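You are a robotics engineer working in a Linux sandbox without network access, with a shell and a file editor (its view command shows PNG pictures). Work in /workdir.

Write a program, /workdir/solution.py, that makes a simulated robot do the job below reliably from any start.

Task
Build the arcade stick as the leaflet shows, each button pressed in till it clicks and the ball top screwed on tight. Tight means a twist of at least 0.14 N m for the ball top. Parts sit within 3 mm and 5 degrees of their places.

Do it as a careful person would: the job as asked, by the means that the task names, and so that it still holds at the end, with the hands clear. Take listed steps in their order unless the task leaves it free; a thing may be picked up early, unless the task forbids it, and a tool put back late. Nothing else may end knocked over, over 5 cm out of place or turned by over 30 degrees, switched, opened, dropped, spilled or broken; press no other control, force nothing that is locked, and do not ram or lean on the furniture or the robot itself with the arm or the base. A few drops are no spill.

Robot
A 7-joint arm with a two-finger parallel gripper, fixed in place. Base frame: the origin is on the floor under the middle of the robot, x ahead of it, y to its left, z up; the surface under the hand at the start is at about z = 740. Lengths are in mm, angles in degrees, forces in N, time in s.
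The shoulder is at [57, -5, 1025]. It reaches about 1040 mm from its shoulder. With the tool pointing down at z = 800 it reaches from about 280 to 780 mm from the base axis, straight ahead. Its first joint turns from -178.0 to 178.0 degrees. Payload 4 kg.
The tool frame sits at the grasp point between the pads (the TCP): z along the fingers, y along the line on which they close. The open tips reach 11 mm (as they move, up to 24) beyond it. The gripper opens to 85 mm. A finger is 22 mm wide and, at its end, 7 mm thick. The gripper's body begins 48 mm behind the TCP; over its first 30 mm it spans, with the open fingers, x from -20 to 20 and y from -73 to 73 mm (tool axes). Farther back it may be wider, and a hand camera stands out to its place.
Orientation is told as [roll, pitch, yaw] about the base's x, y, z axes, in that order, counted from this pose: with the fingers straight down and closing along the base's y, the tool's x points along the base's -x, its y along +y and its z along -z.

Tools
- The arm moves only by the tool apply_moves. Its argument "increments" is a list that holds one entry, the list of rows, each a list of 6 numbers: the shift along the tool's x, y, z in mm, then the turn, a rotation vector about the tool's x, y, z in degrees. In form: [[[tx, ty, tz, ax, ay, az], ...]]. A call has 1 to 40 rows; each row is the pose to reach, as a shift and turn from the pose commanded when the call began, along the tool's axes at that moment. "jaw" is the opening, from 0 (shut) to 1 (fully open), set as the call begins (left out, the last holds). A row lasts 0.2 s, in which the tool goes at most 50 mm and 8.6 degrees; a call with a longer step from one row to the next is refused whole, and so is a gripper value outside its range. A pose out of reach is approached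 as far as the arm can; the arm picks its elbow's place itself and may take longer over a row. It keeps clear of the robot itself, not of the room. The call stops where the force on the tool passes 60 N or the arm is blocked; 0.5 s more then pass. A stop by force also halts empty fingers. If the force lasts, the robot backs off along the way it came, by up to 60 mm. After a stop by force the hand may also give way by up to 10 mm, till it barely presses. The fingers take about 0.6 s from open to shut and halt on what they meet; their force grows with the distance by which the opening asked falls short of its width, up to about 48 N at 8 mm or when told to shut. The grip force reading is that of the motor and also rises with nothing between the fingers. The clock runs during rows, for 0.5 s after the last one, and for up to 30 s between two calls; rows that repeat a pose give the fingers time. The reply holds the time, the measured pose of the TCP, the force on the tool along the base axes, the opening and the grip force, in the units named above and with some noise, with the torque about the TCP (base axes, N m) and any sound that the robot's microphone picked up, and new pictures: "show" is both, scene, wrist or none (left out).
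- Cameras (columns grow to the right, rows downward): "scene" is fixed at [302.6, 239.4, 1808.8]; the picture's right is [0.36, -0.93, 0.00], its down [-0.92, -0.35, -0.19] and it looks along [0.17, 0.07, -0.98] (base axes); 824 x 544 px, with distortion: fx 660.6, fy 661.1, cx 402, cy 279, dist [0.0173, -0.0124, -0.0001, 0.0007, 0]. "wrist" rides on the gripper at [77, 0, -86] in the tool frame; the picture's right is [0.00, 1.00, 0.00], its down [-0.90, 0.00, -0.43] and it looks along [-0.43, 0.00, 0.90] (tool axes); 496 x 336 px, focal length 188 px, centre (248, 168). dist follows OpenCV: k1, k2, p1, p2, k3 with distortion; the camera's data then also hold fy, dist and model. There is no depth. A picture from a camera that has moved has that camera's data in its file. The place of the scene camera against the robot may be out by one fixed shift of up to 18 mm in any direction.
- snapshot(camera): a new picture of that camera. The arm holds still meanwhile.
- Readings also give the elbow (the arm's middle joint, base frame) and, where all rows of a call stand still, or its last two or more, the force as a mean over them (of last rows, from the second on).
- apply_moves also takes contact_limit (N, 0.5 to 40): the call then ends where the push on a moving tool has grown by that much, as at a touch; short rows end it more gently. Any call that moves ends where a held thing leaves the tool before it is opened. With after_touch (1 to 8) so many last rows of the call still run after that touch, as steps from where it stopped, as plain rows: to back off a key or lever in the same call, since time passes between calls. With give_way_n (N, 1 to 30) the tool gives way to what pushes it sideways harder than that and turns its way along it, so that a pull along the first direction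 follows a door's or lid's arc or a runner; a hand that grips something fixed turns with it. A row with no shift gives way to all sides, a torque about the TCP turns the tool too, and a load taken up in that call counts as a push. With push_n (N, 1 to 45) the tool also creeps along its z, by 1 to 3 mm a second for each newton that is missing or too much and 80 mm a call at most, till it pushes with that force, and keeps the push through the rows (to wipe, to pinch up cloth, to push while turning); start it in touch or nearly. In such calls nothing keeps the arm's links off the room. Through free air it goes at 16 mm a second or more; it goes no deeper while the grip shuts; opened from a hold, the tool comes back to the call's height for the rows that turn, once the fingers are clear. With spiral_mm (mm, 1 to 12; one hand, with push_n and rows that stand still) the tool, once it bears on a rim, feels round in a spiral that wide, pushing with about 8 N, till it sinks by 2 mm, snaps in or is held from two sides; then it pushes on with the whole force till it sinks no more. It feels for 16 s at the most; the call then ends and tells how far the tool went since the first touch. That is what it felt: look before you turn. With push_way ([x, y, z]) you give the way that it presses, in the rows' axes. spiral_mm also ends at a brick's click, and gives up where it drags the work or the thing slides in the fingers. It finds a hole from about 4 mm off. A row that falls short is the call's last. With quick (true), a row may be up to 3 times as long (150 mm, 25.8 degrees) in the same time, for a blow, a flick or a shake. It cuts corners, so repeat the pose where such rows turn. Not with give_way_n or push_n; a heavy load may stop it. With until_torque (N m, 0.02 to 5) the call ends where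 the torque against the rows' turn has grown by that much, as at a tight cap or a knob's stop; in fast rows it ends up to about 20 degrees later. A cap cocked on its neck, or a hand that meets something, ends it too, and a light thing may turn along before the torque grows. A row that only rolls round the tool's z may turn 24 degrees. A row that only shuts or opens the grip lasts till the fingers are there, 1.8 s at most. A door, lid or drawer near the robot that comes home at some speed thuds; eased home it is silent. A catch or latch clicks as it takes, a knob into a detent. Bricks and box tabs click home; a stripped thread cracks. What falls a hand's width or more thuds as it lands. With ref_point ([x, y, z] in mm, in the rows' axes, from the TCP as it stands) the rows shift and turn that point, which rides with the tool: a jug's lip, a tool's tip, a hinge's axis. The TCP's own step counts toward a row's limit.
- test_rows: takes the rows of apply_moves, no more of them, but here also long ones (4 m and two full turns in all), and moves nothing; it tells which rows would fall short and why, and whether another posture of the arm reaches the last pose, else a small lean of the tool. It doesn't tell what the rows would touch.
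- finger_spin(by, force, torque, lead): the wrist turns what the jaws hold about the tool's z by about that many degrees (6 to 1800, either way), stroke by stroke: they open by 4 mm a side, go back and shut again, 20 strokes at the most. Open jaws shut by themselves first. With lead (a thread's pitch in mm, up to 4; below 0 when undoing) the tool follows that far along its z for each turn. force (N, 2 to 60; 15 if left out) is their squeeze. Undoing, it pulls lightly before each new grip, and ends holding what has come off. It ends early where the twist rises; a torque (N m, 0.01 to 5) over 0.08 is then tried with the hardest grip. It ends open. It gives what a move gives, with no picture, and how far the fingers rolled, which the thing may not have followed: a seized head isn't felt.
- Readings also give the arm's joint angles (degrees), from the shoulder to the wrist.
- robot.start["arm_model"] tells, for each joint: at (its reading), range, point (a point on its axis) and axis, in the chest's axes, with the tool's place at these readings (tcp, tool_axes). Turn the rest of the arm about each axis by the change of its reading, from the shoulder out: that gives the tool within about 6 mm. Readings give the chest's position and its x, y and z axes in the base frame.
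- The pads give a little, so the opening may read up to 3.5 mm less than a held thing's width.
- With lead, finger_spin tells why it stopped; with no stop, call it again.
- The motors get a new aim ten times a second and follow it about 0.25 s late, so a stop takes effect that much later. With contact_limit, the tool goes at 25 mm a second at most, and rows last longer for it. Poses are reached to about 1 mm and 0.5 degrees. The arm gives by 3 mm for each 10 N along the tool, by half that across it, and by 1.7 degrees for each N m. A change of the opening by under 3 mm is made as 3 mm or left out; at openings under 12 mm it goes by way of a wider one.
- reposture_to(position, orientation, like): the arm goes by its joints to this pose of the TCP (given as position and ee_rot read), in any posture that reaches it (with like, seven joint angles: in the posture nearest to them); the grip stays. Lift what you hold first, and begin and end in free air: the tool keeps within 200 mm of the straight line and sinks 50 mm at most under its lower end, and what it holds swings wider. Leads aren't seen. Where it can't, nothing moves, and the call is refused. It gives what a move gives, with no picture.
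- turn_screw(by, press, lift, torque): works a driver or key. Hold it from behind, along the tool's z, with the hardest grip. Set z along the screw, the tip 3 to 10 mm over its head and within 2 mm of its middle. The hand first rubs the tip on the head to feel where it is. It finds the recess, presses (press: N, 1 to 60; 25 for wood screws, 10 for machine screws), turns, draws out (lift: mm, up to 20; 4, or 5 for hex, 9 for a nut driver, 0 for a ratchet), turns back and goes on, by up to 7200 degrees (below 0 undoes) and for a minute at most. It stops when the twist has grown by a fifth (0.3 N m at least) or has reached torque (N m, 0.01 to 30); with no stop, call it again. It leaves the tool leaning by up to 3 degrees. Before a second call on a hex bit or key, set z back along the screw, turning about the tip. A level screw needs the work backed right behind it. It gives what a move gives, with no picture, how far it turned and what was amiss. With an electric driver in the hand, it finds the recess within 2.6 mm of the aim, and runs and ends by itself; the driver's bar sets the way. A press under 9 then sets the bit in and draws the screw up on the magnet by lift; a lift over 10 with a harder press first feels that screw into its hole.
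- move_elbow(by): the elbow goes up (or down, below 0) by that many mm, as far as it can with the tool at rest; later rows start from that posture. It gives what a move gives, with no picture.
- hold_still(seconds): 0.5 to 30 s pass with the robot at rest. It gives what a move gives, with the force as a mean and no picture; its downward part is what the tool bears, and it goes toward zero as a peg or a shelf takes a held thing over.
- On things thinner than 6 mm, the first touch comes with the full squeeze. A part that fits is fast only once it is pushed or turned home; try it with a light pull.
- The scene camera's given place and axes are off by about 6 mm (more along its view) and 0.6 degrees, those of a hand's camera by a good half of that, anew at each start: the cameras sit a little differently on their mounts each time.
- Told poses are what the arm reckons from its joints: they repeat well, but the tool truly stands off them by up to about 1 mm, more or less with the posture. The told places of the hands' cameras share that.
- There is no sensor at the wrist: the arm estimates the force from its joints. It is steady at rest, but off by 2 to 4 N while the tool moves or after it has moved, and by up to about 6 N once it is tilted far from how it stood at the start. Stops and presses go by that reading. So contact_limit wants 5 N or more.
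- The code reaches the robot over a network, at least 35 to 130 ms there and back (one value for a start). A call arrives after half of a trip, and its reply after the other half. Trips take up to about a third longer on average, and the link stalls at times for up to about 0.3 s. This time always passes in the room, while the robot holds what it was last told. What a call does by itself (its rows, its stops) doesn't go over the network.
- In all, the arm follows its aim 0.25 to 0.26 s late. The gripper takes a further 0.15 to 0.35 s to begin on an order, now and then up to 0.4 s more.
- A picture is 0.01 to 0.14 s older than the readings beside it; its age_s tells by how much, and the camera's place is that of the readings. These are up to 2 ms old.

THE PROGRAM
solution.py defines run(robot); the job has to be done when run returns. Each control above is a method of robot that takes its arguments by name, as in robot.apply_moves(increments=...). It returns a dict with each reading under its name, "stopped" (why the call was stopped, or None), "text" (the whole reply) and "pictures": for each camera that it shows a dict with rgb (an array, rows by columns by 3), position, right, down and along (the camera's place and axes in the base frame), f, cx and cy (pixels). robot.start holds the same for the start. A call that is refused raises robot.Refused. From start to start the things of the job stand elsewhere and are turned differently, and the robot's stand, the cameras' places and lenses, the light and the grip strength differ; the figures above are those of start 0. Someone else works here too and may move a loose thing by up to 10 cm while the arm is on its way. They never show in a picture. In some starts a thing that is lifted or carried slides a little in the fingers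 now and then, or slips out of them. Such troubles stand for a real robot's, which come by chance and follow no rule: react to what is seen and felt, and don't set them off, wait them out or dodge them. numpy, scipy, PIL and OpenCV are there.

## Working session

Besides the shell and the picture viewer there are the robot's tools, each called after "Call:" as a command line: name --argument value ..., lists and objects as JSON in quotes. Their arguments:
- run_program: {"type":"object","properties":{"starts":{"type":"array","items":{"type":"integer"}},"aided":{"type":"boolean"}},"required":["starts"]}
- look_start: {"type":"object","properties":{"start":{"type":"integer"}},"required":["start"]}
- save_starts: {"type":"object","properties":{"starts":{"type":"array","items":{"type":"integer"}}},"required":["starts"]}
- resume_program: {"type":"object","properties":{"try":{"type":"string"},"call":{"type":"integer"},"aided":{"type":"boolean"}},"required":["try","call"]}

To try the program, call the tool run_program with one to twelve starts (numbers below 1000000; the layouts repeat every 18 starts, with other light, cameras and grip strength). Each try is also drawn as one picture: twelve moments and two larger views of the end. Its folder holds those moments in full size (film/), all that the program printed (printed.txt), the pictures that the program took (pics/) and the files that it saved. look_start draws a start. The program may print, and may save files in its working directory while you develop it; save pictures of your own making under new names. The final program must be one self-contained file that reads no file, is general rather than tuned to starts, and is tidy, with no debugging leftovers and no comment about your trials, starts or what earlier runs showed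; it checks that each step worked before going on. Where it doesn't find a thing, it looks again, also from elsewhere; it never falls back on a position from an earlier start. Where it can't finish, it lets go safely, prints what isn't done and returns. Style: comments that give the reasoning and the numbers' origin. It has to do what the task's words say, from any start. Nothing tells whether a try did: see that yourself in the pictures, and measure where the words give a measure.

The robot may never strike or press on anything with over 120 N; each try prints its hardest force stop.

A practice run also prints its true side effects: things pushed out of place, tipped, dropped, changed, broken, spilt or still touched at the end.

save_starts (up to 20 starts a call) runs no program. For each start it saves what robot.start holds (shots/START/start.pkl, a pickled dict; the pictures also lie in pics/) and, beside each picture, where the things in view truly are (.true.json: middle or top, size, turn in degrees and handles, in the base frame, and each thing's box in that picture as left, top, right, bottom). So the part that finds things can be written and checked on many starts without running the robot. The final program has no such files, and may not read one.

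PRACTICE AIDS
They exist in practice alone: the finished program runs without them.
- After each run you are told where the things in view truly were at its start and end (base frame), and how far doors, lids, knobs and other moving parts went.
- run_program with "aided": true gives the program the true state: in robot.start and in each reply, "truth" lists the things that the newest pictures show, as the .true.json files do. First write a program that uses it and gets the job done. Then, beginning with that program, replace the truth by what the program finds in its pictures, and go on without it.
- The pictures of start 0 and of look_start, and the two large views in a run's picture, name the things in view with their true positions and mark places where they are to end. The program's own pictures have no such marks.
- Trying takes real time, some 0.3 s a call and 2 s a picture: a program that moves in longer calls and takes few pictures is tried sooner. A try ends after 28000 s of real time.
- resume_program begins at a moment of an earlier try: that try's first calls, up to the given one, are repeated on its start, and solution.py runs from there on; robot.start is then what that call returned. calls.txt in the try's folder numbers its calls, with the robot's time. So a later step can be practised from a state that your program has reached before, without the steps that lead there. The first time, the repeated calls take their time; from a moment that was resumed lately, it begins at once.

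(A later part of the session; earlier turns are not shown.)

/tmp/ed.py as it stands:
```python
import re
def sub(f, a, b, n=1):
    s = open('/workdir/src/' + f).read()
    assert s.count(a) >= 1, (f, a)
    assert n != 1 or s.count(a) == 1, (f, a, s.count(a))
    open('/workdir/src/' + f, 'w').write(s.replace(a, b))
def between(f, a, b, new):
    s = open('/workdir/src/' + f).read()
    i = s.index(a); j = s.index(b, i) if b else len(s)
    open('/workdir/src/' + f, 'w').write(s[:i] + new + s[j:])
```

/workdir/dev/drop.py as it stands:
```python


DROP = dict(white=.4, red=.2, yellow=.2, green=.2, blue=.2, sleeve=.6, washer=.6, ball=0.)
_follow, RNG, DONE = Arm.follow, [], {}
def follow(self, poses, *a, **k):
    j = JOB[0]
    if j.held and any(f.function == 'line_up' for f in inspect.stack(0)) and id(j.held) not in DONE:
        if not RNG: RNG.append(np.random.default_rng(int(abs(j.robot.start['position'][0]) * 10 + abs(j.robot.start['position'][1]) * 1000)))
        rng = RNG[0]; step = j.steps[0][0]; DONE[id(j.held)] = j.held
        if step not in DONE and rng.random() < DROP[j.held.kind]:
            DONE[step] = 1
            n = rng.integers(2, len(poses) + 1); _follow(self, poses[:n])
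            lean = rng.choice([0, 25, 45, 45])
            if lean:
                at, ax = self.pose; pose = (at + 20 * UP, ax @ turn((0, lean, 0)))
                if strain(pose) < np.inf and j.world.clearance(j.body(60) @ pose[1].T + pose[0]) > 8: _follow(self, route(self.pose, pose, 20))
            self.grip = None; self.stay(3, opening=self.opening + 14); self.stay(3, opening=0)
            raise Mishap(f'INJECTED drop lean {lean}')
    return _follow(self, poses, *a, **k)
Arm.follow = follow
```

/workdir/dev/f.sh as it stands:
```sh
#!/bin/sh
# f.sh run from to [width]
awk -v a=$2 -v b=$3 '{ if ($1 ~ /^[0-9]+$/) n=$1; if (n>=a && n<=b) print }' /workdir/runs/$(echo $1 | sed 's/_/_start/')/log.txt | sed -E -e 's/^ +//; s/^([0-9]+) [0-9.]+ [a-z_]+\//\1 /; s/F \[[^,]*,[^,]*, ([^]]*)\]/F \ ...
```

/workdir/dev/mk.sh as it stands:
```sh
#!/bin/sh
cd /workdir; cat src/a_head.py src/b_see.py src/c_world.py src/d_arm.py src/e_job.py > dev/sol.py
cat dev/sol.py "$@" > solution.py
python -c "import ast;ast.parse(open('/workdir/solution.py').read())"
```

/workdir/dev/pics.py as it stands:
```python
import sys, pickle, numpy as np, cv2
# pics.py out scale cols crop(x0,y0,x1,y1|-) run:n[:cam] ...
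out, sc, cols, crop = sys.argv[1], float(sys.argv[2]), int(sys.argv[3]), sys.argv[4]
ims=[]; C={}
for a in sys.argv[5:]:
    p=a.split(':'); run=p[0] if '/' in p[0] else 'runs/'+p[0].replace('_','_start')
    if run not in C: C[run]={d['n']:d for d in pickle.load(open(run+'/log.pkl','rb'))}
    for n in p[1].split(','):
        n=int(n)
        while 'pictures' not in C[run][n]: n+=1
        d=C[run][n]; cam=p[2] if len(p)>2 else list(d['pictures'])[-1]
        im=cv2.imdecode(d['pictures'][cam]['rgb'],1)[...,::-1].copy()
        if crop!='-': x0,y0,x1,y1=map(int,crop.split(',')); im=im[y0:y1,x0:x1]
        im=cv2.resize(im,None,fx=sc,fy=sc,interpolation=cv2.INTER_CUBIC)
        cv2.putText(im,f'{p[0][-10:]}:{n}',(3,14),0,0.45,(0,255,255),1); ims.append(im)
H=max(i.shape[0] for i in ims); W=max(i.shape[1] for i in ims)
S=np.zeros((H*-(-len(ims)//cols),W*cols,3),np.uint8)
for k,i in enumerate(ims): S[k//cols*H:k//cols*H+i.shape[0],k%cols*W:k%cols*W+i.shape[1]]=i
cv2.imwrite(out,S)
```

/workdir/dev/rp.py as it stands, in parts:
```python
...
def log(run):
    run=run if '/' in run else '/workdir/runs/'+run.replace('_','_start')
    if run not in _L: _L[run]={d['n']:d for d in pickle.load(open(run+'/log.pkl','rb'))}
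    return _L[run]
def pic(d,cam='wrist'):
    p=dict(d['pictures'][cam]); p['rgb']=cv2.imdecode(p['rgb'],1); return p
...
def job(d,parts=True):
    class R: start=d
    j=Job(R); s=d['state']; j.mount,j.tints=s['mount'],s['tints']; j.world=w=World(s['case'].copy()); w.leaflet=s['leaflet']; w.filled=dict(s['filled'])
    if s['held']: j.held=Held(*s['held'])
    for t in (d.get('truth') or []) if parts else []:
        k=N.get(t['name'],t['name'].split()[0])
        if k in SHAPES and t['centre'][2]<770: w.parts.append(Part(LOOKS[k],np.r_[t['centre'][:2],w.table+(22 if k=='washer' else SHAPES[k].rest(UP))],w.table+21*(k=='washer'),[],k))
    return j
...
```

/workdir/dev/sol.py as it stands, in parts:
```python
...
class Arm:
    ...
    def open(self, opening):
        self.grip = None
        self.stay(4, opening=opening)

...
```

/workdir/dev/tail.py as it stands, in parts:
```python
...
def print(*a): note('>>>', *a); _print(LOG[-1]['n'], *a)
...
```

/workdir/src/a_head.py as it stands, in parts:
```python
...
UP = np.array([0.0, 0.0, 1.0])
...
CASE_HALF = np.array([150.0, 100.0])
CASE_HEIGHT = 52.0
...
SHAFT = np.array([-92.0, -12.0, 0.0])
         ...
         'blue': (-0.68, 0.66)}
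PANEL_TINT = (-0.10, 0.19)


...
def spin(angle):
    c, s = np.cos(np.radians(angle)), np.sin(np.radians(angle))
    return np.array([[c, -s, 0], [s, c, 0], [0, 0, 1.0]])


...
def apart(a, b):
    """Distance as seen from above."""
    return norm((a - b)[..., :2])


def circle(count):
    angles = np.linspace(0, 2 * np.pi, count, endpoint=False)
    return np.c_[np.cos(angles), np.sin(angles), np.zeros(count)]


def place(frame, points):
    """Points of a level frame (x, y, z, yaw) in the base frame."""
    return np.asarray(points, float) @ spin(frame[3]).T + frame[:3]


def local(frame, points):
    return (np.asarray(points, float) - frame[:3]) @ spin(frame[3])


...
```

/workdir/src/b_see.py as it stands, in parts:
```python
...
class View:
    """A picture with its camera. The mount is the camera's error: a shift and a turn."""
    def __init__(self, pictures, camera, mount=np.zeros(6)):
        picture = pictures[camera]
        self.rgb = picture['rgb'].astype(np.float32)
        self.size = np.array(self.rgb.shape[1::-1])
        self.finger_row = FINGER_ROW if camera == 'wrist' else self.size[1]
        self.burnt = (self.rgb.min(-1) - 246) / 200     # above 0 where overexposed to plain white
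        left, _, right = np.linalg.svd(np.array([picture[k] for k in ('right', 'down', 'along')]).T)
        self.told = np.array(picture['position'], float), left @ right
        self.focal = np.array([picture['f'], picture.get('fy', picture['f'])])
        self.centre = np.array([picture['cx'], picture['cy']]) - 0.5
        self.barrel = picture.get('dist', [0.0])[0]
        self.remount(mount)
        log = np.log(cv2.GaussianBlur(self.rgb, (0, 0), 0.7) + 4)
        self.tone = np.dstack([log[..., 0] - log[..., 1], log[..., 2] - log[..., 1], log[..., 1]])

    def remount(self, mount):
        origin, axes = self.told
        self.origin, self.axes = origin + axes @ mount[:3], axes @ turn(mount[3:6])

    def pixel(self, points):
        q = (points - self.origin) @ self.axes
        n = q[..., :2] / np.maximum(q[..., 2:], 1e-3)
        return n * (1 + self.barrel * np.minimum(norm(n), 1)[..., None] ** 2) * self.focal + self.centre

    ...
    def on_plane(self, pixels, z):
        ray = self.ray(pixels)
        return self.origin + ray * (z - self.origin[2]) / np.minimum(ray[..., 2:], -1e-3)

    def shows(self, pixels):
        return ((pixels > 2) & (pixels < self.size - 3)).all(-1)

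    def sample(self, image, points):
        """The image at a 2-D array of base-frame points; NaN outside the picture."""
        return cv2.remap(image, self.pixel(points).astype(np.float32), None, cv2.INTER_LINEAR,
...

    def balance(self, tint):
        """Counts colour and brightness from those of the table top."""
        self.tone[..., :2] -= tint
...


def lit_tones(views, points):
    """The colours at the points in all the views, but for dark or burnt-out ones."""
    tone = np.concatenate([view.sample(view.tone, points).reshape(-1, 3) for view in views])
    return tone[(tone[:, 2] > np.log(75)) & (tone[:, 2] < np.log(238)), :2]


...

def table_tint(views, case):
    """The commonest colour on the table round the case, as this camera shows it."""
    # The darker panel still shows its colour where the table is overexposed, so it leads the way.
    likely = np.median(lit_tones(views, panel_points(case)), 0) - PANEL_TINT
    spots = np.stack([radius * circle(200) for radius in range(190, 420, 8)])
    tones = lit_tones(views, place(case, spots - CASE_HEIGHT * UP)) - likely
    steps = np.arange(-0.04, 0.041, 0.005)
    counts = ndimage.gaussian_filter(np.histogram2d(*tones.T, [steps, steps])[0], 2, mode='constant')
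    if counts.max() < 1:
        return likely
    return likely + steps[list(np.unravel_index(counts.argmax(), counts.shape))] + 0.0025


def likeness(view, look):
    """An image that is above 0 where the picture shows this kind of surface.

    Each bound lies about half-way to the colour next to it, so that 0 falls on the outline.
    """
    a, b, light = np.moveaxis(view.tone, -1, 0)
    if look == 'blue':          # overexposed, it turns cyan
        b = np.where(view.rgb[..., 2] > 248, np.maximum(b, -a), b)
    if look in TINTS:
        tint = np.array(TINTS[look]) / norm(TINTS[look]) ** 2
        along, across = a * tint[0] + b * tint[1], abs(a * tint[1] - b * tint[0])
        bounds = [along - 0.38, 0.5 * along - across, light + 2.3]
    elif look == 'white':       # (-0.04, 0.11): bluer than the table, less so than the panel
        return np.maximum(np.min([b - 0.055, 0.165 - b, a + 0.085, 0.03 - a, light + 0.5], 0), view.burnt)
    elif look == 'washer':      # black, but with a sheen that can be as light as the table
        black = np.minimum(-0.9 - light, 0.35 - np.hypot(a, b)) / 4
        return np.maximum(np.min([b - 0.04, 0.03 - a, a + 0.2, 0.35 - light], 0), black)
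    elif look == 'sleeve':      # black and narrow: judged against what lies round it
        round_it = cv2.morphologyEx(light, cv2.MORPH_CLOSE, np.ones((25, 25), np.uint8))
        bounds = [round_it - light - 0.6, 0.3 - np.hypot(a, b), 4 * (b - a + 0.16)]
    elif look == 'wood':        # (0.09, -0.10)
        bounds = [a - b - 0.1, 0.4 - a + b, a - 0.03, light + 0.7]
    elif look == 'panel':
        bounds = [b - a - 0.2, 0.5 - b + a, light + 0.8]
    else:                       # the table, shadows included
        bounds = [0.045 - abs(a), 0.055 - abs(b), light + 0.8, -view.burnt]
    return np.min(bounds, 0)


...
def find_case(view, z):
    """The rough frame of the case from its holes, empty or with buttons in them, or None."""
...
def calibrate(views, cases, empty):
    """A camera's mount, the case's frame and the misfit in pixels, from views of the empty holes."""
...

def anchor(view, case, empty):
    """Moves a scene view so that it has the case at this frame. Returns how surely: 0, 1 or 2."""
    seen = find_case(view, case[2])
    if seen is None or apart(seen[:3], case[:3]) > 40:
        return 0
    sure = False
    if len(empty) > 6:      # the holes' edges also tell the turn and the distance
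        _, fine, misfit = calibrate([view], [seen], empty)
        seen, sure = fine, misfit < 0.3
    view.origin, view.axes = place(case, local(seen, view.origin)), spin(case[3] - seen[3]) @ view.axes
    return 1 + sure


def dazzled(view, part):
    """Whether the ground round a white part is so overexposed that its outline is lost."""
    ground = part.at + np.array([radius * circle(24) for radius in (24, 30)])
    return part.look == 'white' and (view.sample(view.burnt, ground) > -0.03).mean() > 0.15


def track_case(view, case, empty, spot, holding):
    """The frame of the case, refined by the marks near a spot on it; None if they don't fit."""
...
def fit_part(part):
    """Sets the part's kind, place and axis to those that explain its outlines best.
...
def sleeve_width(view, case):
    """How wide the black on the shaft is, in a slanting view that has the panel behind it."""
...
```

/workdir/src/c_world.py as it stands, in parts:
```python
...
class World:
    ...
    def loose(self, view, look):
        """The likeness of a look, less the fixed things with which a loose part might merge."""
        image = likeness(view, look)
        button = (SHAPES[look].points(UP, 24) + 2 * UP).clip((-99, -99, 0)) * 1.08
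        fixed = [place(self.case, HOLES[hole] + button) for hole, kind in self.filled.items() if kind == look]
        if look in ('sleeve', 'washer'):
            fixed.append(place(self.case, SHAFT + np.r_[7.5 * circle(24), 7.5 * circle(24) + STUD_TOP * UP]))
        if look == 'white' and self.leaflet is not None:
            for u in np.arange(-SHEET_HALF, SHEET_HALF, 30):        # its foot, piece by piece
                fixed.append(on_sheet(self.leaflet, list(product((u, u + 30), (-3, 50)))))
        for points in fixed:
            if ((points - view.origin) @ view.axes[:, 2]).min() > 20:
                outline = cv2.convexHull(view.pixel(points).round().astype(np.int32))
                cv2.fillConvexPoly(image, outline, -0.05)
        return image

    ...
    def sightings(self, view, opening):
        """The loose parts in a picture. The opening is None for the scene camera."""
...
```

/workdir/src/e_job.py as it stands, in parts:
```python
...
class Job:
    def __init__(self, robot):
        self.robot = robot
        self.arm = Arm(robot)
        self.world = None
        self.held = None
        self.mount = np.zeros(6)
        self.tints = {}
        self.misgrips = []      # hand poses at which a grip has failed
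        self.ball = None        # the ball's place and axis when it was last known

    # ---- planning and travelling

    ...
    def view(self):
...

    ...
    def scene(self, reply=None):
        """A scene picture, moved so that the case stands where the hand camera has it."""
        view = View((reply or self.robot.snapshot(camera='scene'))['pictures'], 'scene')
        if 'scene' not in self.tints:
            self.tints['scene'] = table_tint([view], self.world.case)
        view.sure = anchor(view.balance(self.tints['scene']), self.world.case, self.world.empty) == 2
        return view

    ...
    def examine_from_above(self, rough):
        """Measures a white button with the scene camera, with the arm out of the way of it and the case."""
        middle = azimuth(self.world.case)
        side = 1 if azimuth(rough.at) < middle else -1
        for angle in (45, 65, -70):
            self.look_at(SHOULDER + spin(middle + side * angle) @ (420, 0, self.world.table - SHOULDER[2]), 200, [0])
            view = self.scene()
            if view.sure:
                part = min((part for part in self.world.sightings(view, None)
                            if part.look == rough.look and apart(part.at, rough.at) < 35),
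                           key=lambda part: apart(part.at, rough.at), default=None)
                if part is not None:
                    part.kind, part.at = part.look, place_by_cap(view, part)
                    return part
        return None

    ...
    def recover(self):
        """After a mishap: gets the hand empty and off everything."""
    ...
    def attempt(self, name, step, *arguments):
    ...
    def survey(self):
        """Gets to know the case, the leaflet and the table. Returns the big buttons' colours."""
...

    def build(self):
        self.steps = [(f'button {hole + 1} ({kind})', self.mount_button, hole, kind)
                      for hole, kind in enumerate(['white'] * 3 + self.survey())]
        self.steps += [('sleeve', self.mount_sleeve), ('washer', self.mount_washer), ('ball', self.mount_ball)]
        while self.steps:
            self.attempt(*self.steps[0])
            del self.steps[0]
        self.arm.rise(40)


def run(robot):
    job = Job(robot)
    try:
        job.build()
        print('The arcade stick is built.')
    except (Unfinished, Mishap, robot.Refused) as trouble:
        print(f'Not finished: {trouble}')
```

View /tmp/a.png

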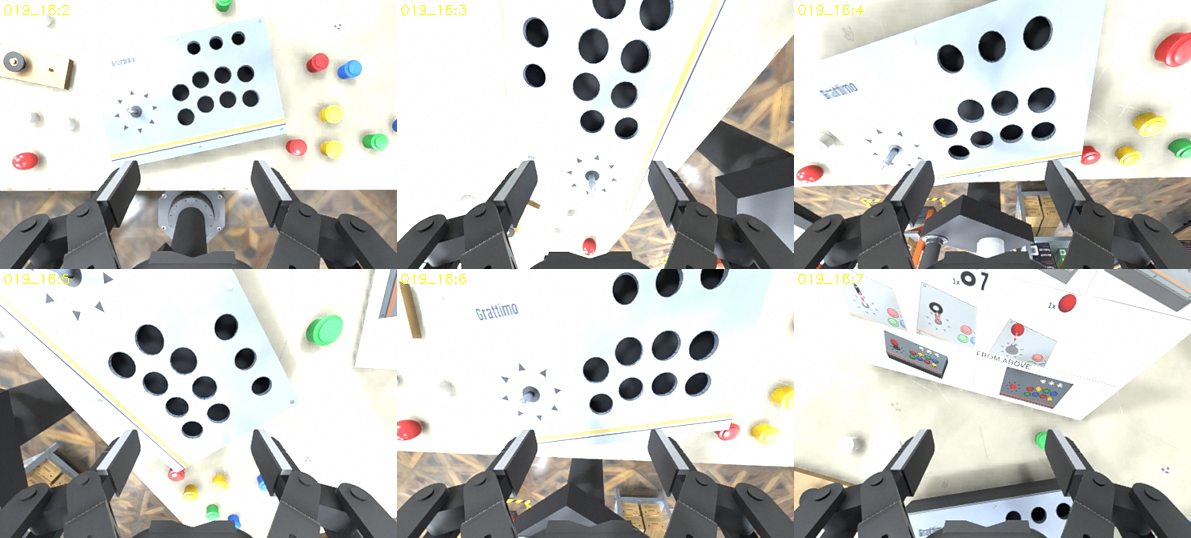

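```bash
cd /workdir && cat > /tmp/t2.py <<'E'
from rp import *
import glob
np.set_printoptions(precision=3)
out=[]
for r in sorted(glob.glob('/workdir/runs/01[49]_*'))+['/workdir/runs/015_start15']:
    L=log(r)
    ds=[d for n,d in sorted(L.items()) if 'calibrate' in d['tag'] and 'state' in d][-5:]
    s=[d for n,d in sorted(L.items()) if 'state' in d and 'wrist' in d['state']['tints']][0]['state']
    vs=[View({'wrist':pic(d)},'wrist',s['mount']) for d in ds]
    px=np.concatenate([np.r_[v.rgb[270:325,70:140].reshape(-1,3),v.rgb[270:325,356:426].reshape(-1,3)] for v in vs])
    t=np.concatenate([np.r_[v.tone[270:325,70:140].reshape(-1,3),v.tone[270:325,356:426].reshape(-1,3)] for v in vs])
    m=np.median(t,0)
    print(r[-11:], s['tints']['wrist'], m[:2], s['tints']['wrist']-m[:2], np.exp(m[2]).round())
E
./py /tmp/t2.py | cut -c1-250
```

```text
014_start10 [ 0.068 -0.127] [ 0.036 -0.035] [ 0.032 -0.092] 43.0
014_start11 [ 0.003 -0.092] [-0.04  0.01] [ 0.042 -0.102] 37.0
014_start12 [ 0.073 -0.157] [ 0.043 -0.068] [ 0.029 -0.089] 41.0
014_start13 [ 0.058 -0.107] [ 0.025 -0.009] [ 0.033 -0.099] 45.0
014_start14 [ 0.058 -0.157] [ 0.026 -0.07 ] [ 0.032 -0.087] 39.0
/014_start2 [ 0.033 -0.117] [-0.001 -0.016] [ 0.034 -0.102] 49.0
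/014_start4 [-0.002 -0.082] [-0.042  0.008] [ 0.04 -0.09] 47.0
/014_start5 [ 0.008 -0.087] [-0.034  0.007] [ 0.042 -0.095] 48.0
/014_start6 [ 0.028 -0.072] [-0.008  0.018] [ 0.035 -0.091] 50.0
/014_start7 [ 0.028 -0.132] [-0.006 -0.05 ] [ 0.034 -0.082] 41.0
/014_start8 [ 0.008 -0.072] [-0.035  0.034] [ 0.043 -0.107] 40.0
/014_start9 [ 0.053 -0.132] [ 0.023 -0.047] [ 0.03  -0.085] 37.0
/019_start0 [ 0.058 -0.117] [ 0.027 -0.024] [ 0.03  -0.093] 43.0
019_start13 [ 0.058 -0.107] [ 0.025 -0.009] [ 0.032 -0.098] 45.0
019_start14 [ 0.058 -0.157] [ 0.026 -0.07 ] [ 0.031 -0.088] 40.0
019_start15 [ 0.038 -0.107] [ 0.002 -0.02 ] [ 0.036 -0.088] 48.0
019_start16 [-0.032  0.033] [-0.029  0.014] [-0.004  0.018] 88.0
019_start17 [ 0.003 -0.082] [-0.037  0.015] [ 0.04  -0.098] 42.0
/019_start2 [ 0.033 -0.117] [-0.001 -0.016] [ 0.033 -0.102] 49.0
019_start69 [-0.027 -0.057] [-0.078  0.041] [ 0.051 -0.099] 47.0
/019_start7 [ 0.028 -0.132] [-0.007 -0.05 ] [ 0.034 -0.082] 42.0
015_start15 [ 0.033 -0.107] [ 0.001 -0.018] [ 0.031 -0.089] 48.0
```

```bash
cd /workdir && cat > /tmp/e2.py <<'E'
import sys; sys.path.insert(0,'/tmp')
from ed import *
between('b_see.py','def lit_tones','def likeness','''def table_tint(views, case, likely, within):
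    """The commonest colour on the table round the case, as this camera shows it, near a likely one."""
    spots = np.stack([radius * circle(200) for radius in range(190, 420, 8)])
    spots = place(case, spots - CASE_HEIGHT * UP)
    tone = np.concatenate([view.sample(view.tone, spots).reshape(-1, 3) for view in views])
    tone = tone[(tone[:, 2] > np.log(75)) & (tone[:, 2] < np.log(238))]     # lit, but not burnt out
    steps = np.arange(-within, within + 0.001, 0.005)
    counts = np.histogram2d(*(tone[:, :2] - likely).T, [steps, steps])[0]
    counts = ndimage.gaussian_filter(counts, 2, mode='constant')
    if counts.max() < 1:
        return likely
    return likely + steps[list(np.unravel_index(counts.argmax(), counts.shape))] + 0.0025


def finger_tint(view):
    """The colour of the open fingers' links, which are grey and too dark to be overexposed."""
    return np.median(view.tone[270:325, np.r_[70:140, 356:426], :2], (0, 1))


''')
sub('a_head.py',"PANEL_TINT = (-0.10, 0.19)\n","BEIGE = np.array([0.035, -0.095])       # the table top itself, against grey\n")
sub('b_see.py',"    elif look == 'panel':\n","    elif look == 'panel':       # (-0.10, 0.19)\n")
sub('e_job.py',"table_tint([view], self.world.case)","table_tint([view], self.world.case, BEIGE, 0.13)")
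sub('e_job.py',"table_tint(views, case)","table_tint(views, case, finger_tint(views[-1]) + BEIGE, 0.03)")
E
python /tmp/e2.py && sh dev/mk.sh && cat > /tmp/t2.py <<'E'
from rp import *
import glob
np.set_printoptions(precision=3)
for r in sorted(glob.glob('/workdir/runs/01[49]_*')):
    L=log(r)
    ds=[d for n,d in sorted(L.items()) if 'calibrate' in d['tag'] and 'state' in d][-5:]
    s=[d for n,d in sorted(L.items()) if 'state' in d and 'scene' in d['state']['tints']][0]['state']
    vs=[View({'wrist':pic(d)},'wrist',s['mount']) for d in ds]
    t=table_tint(vs,s['case'],finger_tint(vs[-1])+BEIGE,0.03)
    u=table_tint([View({'scene':pic(L[0],'scene')},'scene')],s['case'],BEIGE,0.13)
    if max(abs(t-s['tints']['wrist']).max(),abs(u-s['tints']['scene']).max())>0.006: print(r[-11:], t, s['tints']['wrist'], u, s['tints']['scene'])
L=log('019_16'); tt=np.array([0.007,-0.079])
for n in (14,194,219,220,221,222):
    d=L[n]; d['state']['tints']['wrist']=tt; j=job(d,False); v=view(d); print(n,[(s.look,s.at.round()) for s in j.world.sightings(v,70)])
L=log('019_15')
for n,c in ((104,'wrist'),(105,'wrist'),(96,'scene')):
    d=L[n]; j=job(d,False); v=view(d,c)
    if c=='scene': anchor(v,j.world.case,j.world.empty)
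    S=[s for s in j.world.sightings(v,85 if c=='wrist' else None) if s.look=='white']; print(n,[(s.at.round(),fit_part(s),s.at,s.axis) for s in S])
L=log('019_69')
P=None
for n in (59,60,61,63):
    d=L[n]; j=job(d,False); v=view(d); s=[s for s in j.world.sightings(v,85) if s.look=='white' and apart(s.at,np.array([567,608,0]))<20][0]
    s.outlines=(P.outlines if P else [])+s.outlines; P=s; print(n,fit_part(s),s.at,s.axis)
for r,a,b in (('019_2',307,345),('019_0',341,385),('014_2',200,400)):
  for n,d in sorted(log(r).items()):
    if a<n<b and 'look_at_shaft' in d['tag'] and 'state' in d:
        j=job(d,False); v=view(d); c=track_case(v,j.world.case,[],SHAFT,False); j.world.dropped|={'washer'}
        print(r,n,round(sleeve_width(v,j.world.case if c is None else c),1),[(s.look,s.at.round()) for s in j.world.sightings(v,85) if s.floor>780], [t['centre'] for t in d['truth'] if 'washer' in t['name']])
E
./py /tmp/t2.py | cut -c1-250
```

```text
019_start16 [ 0.01  -0.078] [-0.032  0.033] [ 0.053 -0.097] [ 0.053 -0.097]
14 []
194 [('green', array([625., 494., 760.]))]
219 [('blue', array([709.,  68., 760.])), ('yellow', array([554., 335., 812.]))]
220 [('blue', array([708.,  73., 760.]))]
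221 [('blue', array([708.,  74., 760.]))]
222 [('blue', array([703., 225., 760.])), ('blue', array([709.,  72., 760.]))]
104 [(array([720., 515., 758.]), (np.float64(0.647468947330332), np.float64(0.11363357922090889)), array([719.432, 513.92 , 758.073]), array([0., 0., 1.]))]
105 [(array([720., 513., 758.]), (np.float64(0.7079706760554513), np.float64(0.006745543772864737)), array([719.729, 513.115, 744.373]), array([ 0., -0., -1.]))]Traceback (most recent call last):
  File "/tmp/t2.py", line 17, in <module>
    d=L[n]; j=job(d,False); v=view(d,c)
              ~~~^^^^^^^^^
  File "/workdir/dev/rp.py", line 16, in job
    j=Job(R); s=d['state']; j.mount,j.tints=s['mount'],s['tints']; j.world=w=World(s['case'].copy()); w.leaflet=s['leaflet']; w.filled=dict(s['filled'])
  File "/workdir/dev/sol.py", line 1035, in __init__
    self.arm = Arm(robot)
               ~~~^^^^^^^
  File "/workdir/dev/sol.py", line 928, in __init__
    self.take(robot.start)
    ~~~~~~~~~^^^^^^^^^^^^^
  File "/workdir/dev/sol.py", line 941, in take
    self.at = np.array(reply['position'], float)
                       ~~~~~^^^^^^^^^^^^
KeyError: 'position'
```

```bash
cd /workdir && python - <<'E'
s=open('/tmp/t2.py').read()
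i=s.index("for r in sorted"); j=s.index("L=log('019_69')")
open('/tmp/t2.py','w').write(s[:i]+"np.set_printoptions(precision=1)\n"+s[j:].replace("print(n,fit_part(s)","print(n,np.round(fit_part(s),2).tolist()"))
E
./py /tmp/t2.py | cut -c1-250
```

```text
59 [0.45, 0.19] [563.2 610.7 749.2] [-0.6  0.4 -0.7]
60 [0.51, 0.34] [563.  610.7 749.2] [-0.6  0.4 -0.7]
61 [0.5, 0.29] [563.1 610.8 749.2] [-0.6  0.4 -0.7]
63 [0.5, 0.37] [563.3 610.9 749.2] [-0.5  0.4 -0.7]
019_2 309 19.2 [] [[309.0, 459.0, 793.0]]
019_2 342 17.6 [] [[309.0, 459.0, 793.0]]
019_2 343 18.8 [] [[309.0, 459.0, 793.0]]
019_0 343 18.8 [] [[344.0, 424.0, 793.0]]
019_0 383 18.8 [] [[344.0, 424.0, 793.0]]
014_2 263 0.0 [] [[224.0, 656.0, 762.0]]
014_2 274 0.0 [] [[224.0, 656.0, 762.0]]
014_2 288 8.1 [] [[224.0, 656.0, 762.0]]
014_2 290 7.3 [] [[224.0, 656.0, 762.0]]
```

```bash
cd /workdir && cat > /tmp/t2.py <<'E'
from rp import *
import glob,re
out=[]
for r in sorted(glob.glob('/workdir/runs/01[459]_*')):
    L=log(r); txt=open(r+'/log.txt').read().split('\n'); n=0
    for line in txt:
        m=re.match(r'\s+(\d+) ',line)
        if m: n=int(m[1])
        if line.startswith('SLEEVE_WIDTH'):
            d=L[n]; j=job(d,False); v=view(d); c=track_case(v,j.world.case,[],SHAFT,False)
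            out.append((r[-11:].replace('start',''),n,float(line.split()[1]),round(float(sleeve_width(v,c)),1)))
print([o[2:] for o in out])
ims=[]
for r,n in (('019_2',309),('019_0',343),('019_2',312),('019_0',346)):
    L=log(r)
    while 'state' not in L[n]: n+=1
    d=L[n]; j=job(d,False); v=view(d); im=j.world.loose(v,'washer'); print(place(j.world.case,SHAFT))
    a=v.rgb[...,::-1].astype(np.uint8).copy(); b=a.copy(); b[ndimage.binary_opening(im>0,np.ones((3,3)))]=(0,0,255); ims.append(np.c_[a[20:230,130:370],b[20:230,130:370]] if 0 else np.concatenate([a[20:230,130:370],b[20:230,130:370]],1))
cv2.imwrite('/tmp/a.png',np.concatenate([np.concatenate(ims[:2],1),np.concatenate(ims[2:],1)]))
E
./py /tmp/t2.py | cut -c1-1250
```

```text
Traceback (most recent call last):
  File "/tmp/t2.py", line 11, in <module>
    out.append((r[-11:].replace('start',''),n,float(line.split()[1]),round(float(sleeve_width(v,c)),1)))
                                                                                 ~~~~~~~~~~~~^^^^^
  File "/workdir/dev/sol.py", line 628, in sleeve_width
    foot = place(case, SHAFT)
  File "/workdir/dev/sol.py", line 156, in place
    return np.asarray(points, float) @ spin(frame[3]).T + frame[:3]
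                                            ~~~~~^^^
TypeError: 'NoneType' object is not subscriptable
```

View /tmp/a.png

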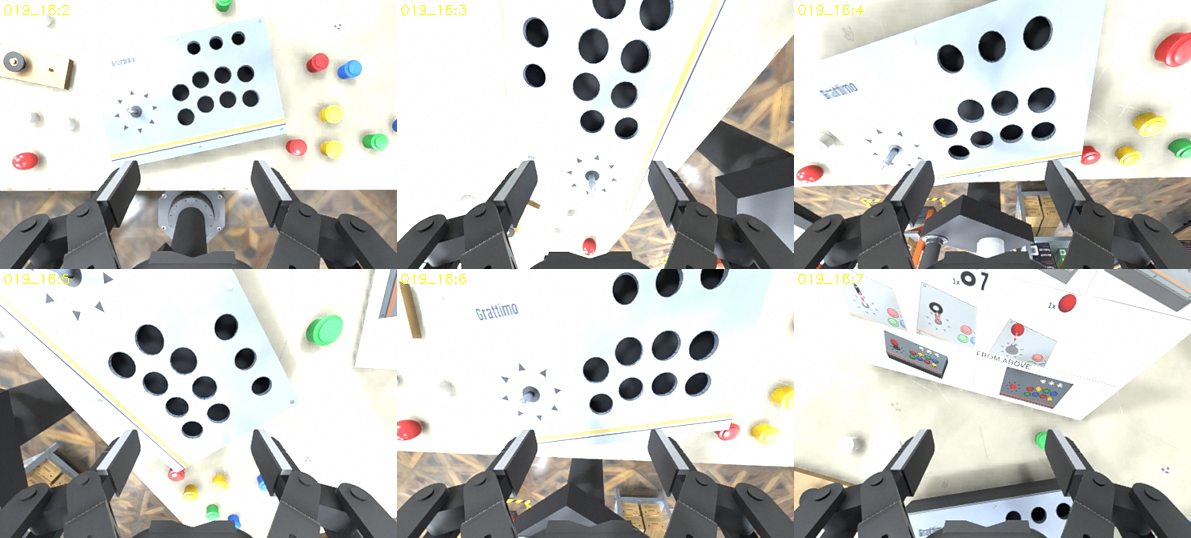

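```bash
cd /workdir && sed -i 's/round(float(sleeve_width(v,c)),1)/round(float(sleeve_width(v,j.world.case if c is None else c)),1)/' /tmp/t2.py && ./py /tmp/t2.py | cut -c1-1250
```

```text
[(9.8, 9.5), (12.2, 11.6), (8.7, 8.8), (7.7, 7.9), (8.1, 8.2), (9.0, 8.9), (10.6, 10.9), (0.0, 0.0), (0.0, 0.0), (8.3, 8.1), (7.4, 7.3), (0.0, 0.0), (10.1, 9.8), (9.4, 8.1), (9.4, 8.9), (9.6, 8.7), (10.0, 8.9), (0.1, 0.0), (0.2, 0.1), (10.7, 10.2), (11.2, 10.4), (10.3, 10.1), (10.0, 9.8), (10.0, 9.7), (10.5, 9.7), (9.1, 9.1), (0.1, 0.0), (0.0, 0.0), (10.4, 10.1), (9.8, 9.2), (9.3, 9.0), (10.5, 10.0), (9.5, 9.3), (10.1, 9.3), (10.5, 9.3), (0.0, 0.0), (7.8, 7.1), (0.8, 18.8), (0.5, 18.8), (2.0, 17.9), (1.5, 18.5), (1.3, 18.0), (0.7, 0.4), (0.6, 0.0), (0.7, 0.0), (0.9, 0.3), (0.0, 0.0), (0.0, 0.0), (0.0, 0.0), (8.1, 8.0), (3.0, 19.2), (4.5, 17.6), (2.4, 19.6), (3.1, 19.5), (2.1, 19.1), (2.2, 1.5), (11.8, 10.8)]
[322.7 480.3 792.4]
[357.9 444.9 789.8]
[322.9 480.4 792.4]
[358.2 445.1 789.8]
```

View /tmp/a.png

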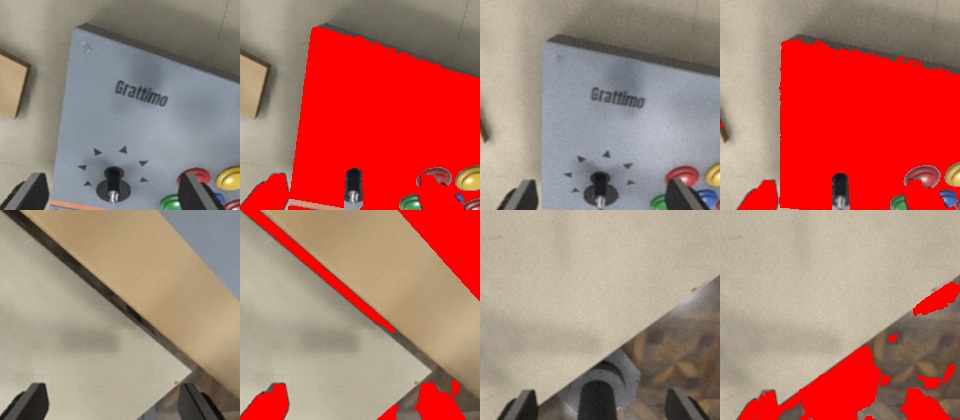

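```bash
cd /workdir && cat > /tmp/e3.py <<'E'
import sys; sys.path.insert(0,'/tmp')
from ed import *
sub('c_world.py',"""        if look == 'white' and self.leaflet is not None:""","""        if look == 'washer' and look in self.dropped:       # its sheen is nearly as blue as the panel
            seen = view.on_plane(np.indices(view.size).T, self.case[2])
            on_panel = (abs(local(self.case, seen)[..., :2]) < CASE_HALF + 2).all(-1)
            image = np.where(on_panel, np.minimum(image, -likeness(view, 'panel')), image).copy(order='C')
        if look == 'white' and self.leaflet is not None:""")
sub('e_job.py',"        self.ball = None        # the ball's place and axis when it was last known\n","        self.ball = None        # the ball's place and axis when it was last known\n        self.undone = ['the buttons', 'the sleeve', 'the washer', 'the ball top']\n")
between('e_job.py','    def build(self):',None,'''    def build(self):
        colours = ['white'] * 3 + self.survey()
        steps = [(f'button {hole + 1} ({kind})', self.mount_button, hole, kind)
                 for hole, kind in enumerate(colours)]
        steps += [('the sleeve', self.mount_sleeve), ('the washer', self.mount_washer),
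                  ('the ball top', self.mount_ball)]
        self.undone = [name for name, *_ in steps]
        for step in steps:
            self.attempt(*step)
            del self.undone[0]

    def withdraw(self):
        """Leaves the hand empty and clear of everything."""
        for _ in range(3):      # this also sets down what it may still hold
            with suppress(Mishap, self.robot.Refused):
                self.recover()
                return


def run(robot):
    job = Job(robot)
    try:
        job.build()
    except (Unfinished, Mishap, robot.Refused) as trouble:
        print(f'Stopped: {trouble}.')
    job.withdraw()
    print(f'Not done: {", ".join(job.undone)}.' if job.undone else 'The arcade stick is built.')
''')
sub('e_job.py',"""        view.sure = anchor(view.balance(self.tints['scene']), self.world.case, self.world.empty) == 2
""","""        view.balance(self.tints['scene']).anchored = anchor(view, self.world.case, self.world.empty)
""")
sub('e_job.py',"if view.sure:","if view.anchored:")
sub('e_job.py',"        view.balance(self.tints['scene']).anchored = anchor(view, self.world.case, self.world.empty)\n","        anchor(view.balance(self.tints['scene']), self.world.case, self.world.empty)\n")
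between('b_see.py','def anchor(','def dazzled','''def anchor(view, case, empty):
    """Moves a scene view so that it has the case at this frame, if it shows the case."""
    seen = find_case(view, case[2])
    if seen is None or apart(seen[:3], case[:3]) > 40:
        return
    if len(empty) > 6:      # the holes' edges also tell the turn and the distance
        _, seen, misfit = calibrate([view], [seen], empty)
        view.anchored = misfit < 0.3
    view.origin, view.axes = place(case, local(seen, view.origin)), spin(case[3] - seen[3]) @ view.axes


''')
sub('b_see.py',"        self.remount(mount)\n","        self.remount(mount)\n        self.anchored = False       # whether its place has been set right by the edges of the holes\n")
E
python /tmp/e3.py && sed -i 's/j.steps\[0\]\[0\]/j.undone[0]/' dev/drop.py && sh dev/mk.sh && cat > /tmp/t2.py <<'E'
from rp import *
for r,a,b,w in (('019_2',307,400,(309,459)),('019_0',341,440,(344,424))):
  for n,d in sorted(log(r).items()):
    if a<n<b and 'state' in d and 'position' in d:
        j=job(d,False); v=view(d); j.world.dropped|={'washer'}
        if v.shows(v.pixel(np.array([*w,793.]))):
            S=[s for s in j.world.sightings(v,85) if s.floor>780 and s.look=='washer']
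            print(r,n,d['tag'][-30:],v.pixel(np.array([*w,793.])).round(),[(s.at.round(),np.round(fit_part(s)[0],2),s.at-(*w,793)) for s in S])
E
./py /tmp/t2.py | cut -c1-200
```

```text
019_2 309 /on_shaft/look_at_shaft/travel [242. 210.] []
019_2 311 /locate/examine/look_at/travel [107. 282.] []
019_2 315 h/locate/search/look_at/travel [  7. 315.] []
019_2 317 h/locate/search/look_at/travel [ 20. 270.] []
019_2 319 h/locate/search/look_at/travel [ 92. 325.] []
019_2 320 h/locate/search/look_at/travel [ 73. 226.] []
019_2 321 h/locate/search/look_at/travel [ 5. 88.] []
019_2 326 h/locate/search/look_at/travel [144.  26.] []
019_2 327 h/locate/search/look_at/travel [328.  25.] []
019_2 328 h/locate/search/look_at/travel [301. 195.] []
019_2 329 h/locate/search/look_at/travel [292. 301.] []
019_2 330 h/locate/search/look_at/travel [185. 301.] []
019_2 337 h/locate/search/look_at/travel [176. 196.] []
019_2 338 h/locate/search/look_at/travel [408. 224.] []
019_2 339 h/locate/search/look_at/travel [387. 325.] []
019_2 342 /on_shaft/look_at_shaft/travel [243. 210.] []
019_2 343 /on_shaft/look_at_shaft/travel [243. 209.] []
019_2 344 /locate/examine/look_at/travel [244. 159.] [(array([308., 456., 793.]), np.float64(0.46), array([ 0.5, -0.6,  0.4]))]
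019_2 345 /locate/examine/look_at/travel [244. 155.] [(array([312., 458., 793.]), np.float64(0.83), array([ 2.1, -1.2,  0.4]))]
019_2 347 h/locate/search/look_at/travel [176. 194.] []
019_2 349 h/locate/search/look_at/travel [186. 301.] []
019_2 350 h/locate/search/look_at/travel [ 93. 322.] []
019_2 351 h/locate/search/look_at/travel [ 75. 225.] []
019_2 352 h/locate/search/look_at/travel [ 6. 89.] []
019_2 354 h/locate/search/look_at/travel [ 20. 270.] []
019_2 357 h/locate/search/look_at/travel [  4. 315.] []
019_2 358 h/locate/search/look_at/travel [144.  27.] []
019_2 359 h/locate/search/look_at/travel [327.  22.] []
019_2 360 h/locate/search/look_at/travel [301. 195.] []
019_2 362 h/locate/search/look_at/travel [292. 301.] []
019_2 363 h/locate/search/look_at/travel [387. 324.] []
019_2 364 h/locate/search/look_at/travel [408. 224.] []
019_2 370 /on_shaft/look_at_shaft/travel [242. 210.] []
019_2 372 h/locate/search/look_at/travel [300. 194.] []
019_2 374 /locate/examine/look_at/travel [381. 289.] []
019_2 376 h/locate/search/look_at/travel [408. 225.] []
019_2 377 h/locate/search/look_at/travel [386. 323.] []
019_2 378 h/locate/search/look_at/travel [292. 301.] []
019_2 379 h/locate/search/look_at/travel [186. 300.] []
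019_2 380 h/locate/search/look_at/travel [175. 195.] []
019_2 381 h/locate/search/look_at/travel [146.  26.] []
019_2 384 /locate/examine/look_at/travel [364. 215.] []
019_2 386 h/locate/search/look_at/travel [328.  25.] []
019_2 387 h/locate/search/look_at/travel [ 6. 89.] []
019_2 389 h/locate/search/look_at/travel [ 19. 269.] []
019_2 395 h/locate/search/look_at/travel [ 96. 323.] []
019_2 396 h/locate/search/look_at/travel [ 73. 225.] []
019_2 397 h/locate/search/look_at/travel [  8. 313.] []
019_0 343 /on_shaft/look_at_shaft/travel [250. 217.] []
019_0 347 /locate/examine/look_at/travel [150. 295.] []
019_0 349 /locate/examine/look_at/travel [164. 299.] []
019_0 355 h/locate/search/look_at/travel [154.  48.] []
019_0 358 /locate/examine/look_at/travel [315. 268.] []
019_0 359 h/locate/search/look_at/travel [ 16. 107.] []
019_0 361 h/locate/search/look_at/travel [ 27. 281.] []
019_0 364 h/locate/search/look_at/travel [ 14. 325.] []
019_0 366 h/locate/search/look_at/travel [ 82. 237.] []
019_0 367 h/locate/search/look_at/travel [183. 208.] []
019_0 368 h/locate/search/look_at/travel [193. 311.] []
019_0 369 h/locate/search/look_at/travel [296. 310.] []
019_0 370 h/locate/search/look_at/travel [304. 206.] []
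019_0 371 h/locate/search/look_at/travel [328.  44.] []
019_0 372 h/locate/search/look_at/travel [470.  99.] [(array([344., 426., 791.]), np.float64(0.41), array([-0.1,  1.4, -2.2]))]
019_0 374 h/locate/search/look_at/travel [407. 232.] []
019_0 378 h/locate/search/look_at/travel [466. 274.] []
019_0 379 h/locate/search/look_at/travel [387. 328.] []
019_0 383 /on_shaft/look_at_shaft/travel [249. 218.] []
019_0 385 h/locate/search/look_at/travel [303. 206.] []
019_0 387 h/locate/search/look_at/travel [329.  45.] []
019_0 388 h/locate/search/look_at/travel [468.  98.] [(array([344., 426., 791.]), np.float64(0.23), array([ 0.1,  1. , -2.2]))]
019_0 389 h/locate/search/look_at/travel [406. 233.] []
019_0 390 h/locate/search/look_at/travel [389. 332.] []
019_0 391 h/locate/search/look_at/travel [296. 309.] []
019_0 392 h/locate/search/look_at/travel [193. 311.] []
019_0 394 /locate/examine/look_at/travel [257. 170.] [(array([338., 423., 791.]), np.float64(0.68), array([-1.2,  0.1, -2.2]))]
019_0 395 /locate/examine/look_at/travel [250. 166.] []
019_0 396 h/locate/search/look_at/travel [183. 207.] []
019_0 397 h/locate/search/look_at/travel [154.  48.] [(array([351., 428., 791.]), np.float64(1.2), array([ 3.6,  2.6, -2.2]))]
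019_0 398 h/locate/search/look_at/travel [ 17. 108.] []
019_0 400 h/locate/search/look_at/travel [ 28. 280.] []
019_0 404 h/locate/search/look_at/travel [ 16. 326.] []
019_0 405 h/locate/search/look_at/travel [ 81. 237.] []
019_0 408 h/locate/search/look_at/travel [465. 274.] []
019_0 414 /on_shaft/look_at_shaft/travel [250. 216.] []
019_0 416 /locate/examine/look_at/travel [248. 222.] []
019_0 417 /locate/examine/look_at/travel [202. 191.] []
019_0 418 h/locate/search/look_at/travel [302. 206.] []
019_0 420 h/locate/search/look_at/travel [296. 310.] []
019_0 421 h/locate/search/look_at/travel [387. 330.] []
019_0 422 h/locate/search/look_at/travel [406. 232.] []
019_0 423 h/locate/search/look_at/travel [468.  98.] [(array([344., 426., 791.]), np.float64(0.26), array([-0.3,  1.2, -2.2]))]
019_0 424 h/locate/search/look_at/travel [328.  44.] []
019_0 425 h/locate/search/look_at/travel [154.  47.] [(array([345., 425., 791.]), np.float64(0.53), array([ 0.3, -0.2, -2.2]))]
019_0 426 h/locate/search/look_at/travel [ 18. 107.] []
019_0 429 /locate/examine/look_at/travel [186. 284.] []
019_0 431 /locate/examine/look_at/travel [268. 277.] []
019_0 433 /locate/examine/look_at/travel [245. 179.] [(array([342., 420., 791.]), np.float64(0.56), array([-0.3, -0.5, -2.2]))]
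019_0 434 /locate/examine/look_at/travel [234. 167.] [(array([338., 426., 791.]), np.float64(0.98), array([-2.3,  0.8, -2.2]))]
019_0 436 /locate/examine/look_at/travel [464. 208.] []
019_0 437 h/locate/search/look_at/travel [463. 274.] []
```

```bash
cd /workdir && sh dev/f.sh 019_2 431 438 150; ./py dev/pics.py /tmp/a.png 2.5 3 190,140,310,260 019_2:398,436,435 >/dev/null
```

```text
431 rise/go [664.3, -124.0, 874.7] F -1.7 w 84.8  
432 slide_down/travel [324.8, 481.0, 877.3] F 0.7 w 19.9  
433 slide_down/travel [322.5, 480.2, 873.7] F 0.6 w 19.9  
434 slide_down/feel/go [321.9, 480.8, 819.0] F 1.3 w 19.9  
435 slide_down/rise/go [322.0, 480.3, 871.2] F -1.0 w 19.9  
436 on_shaft/look_at_shaft/travel [343.9, 519.6, 854.1] F -1.2 w 85.2  
TRACK_CASE [396.7 424.  792.4 -44.8] [ 0.3  0.1  0.  -0. ] 
SLEEVE_WIDTH 2.1
437 examine/look [660.9, 3.1, 842.9] F -0.2 w 85.2  
438 examine/look [712.6, -82.1, 832.9] F 3.9 w 85.6  
```

View /tmp/a.png

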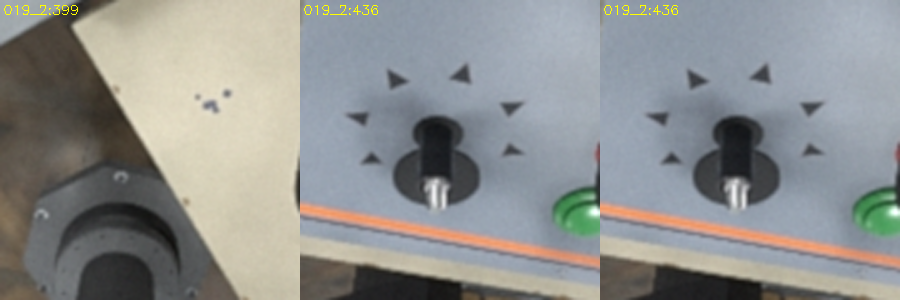

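```bash
cd /workdir && sh dev/mk.sh dev/tail.py
```

```text
(no output)
```

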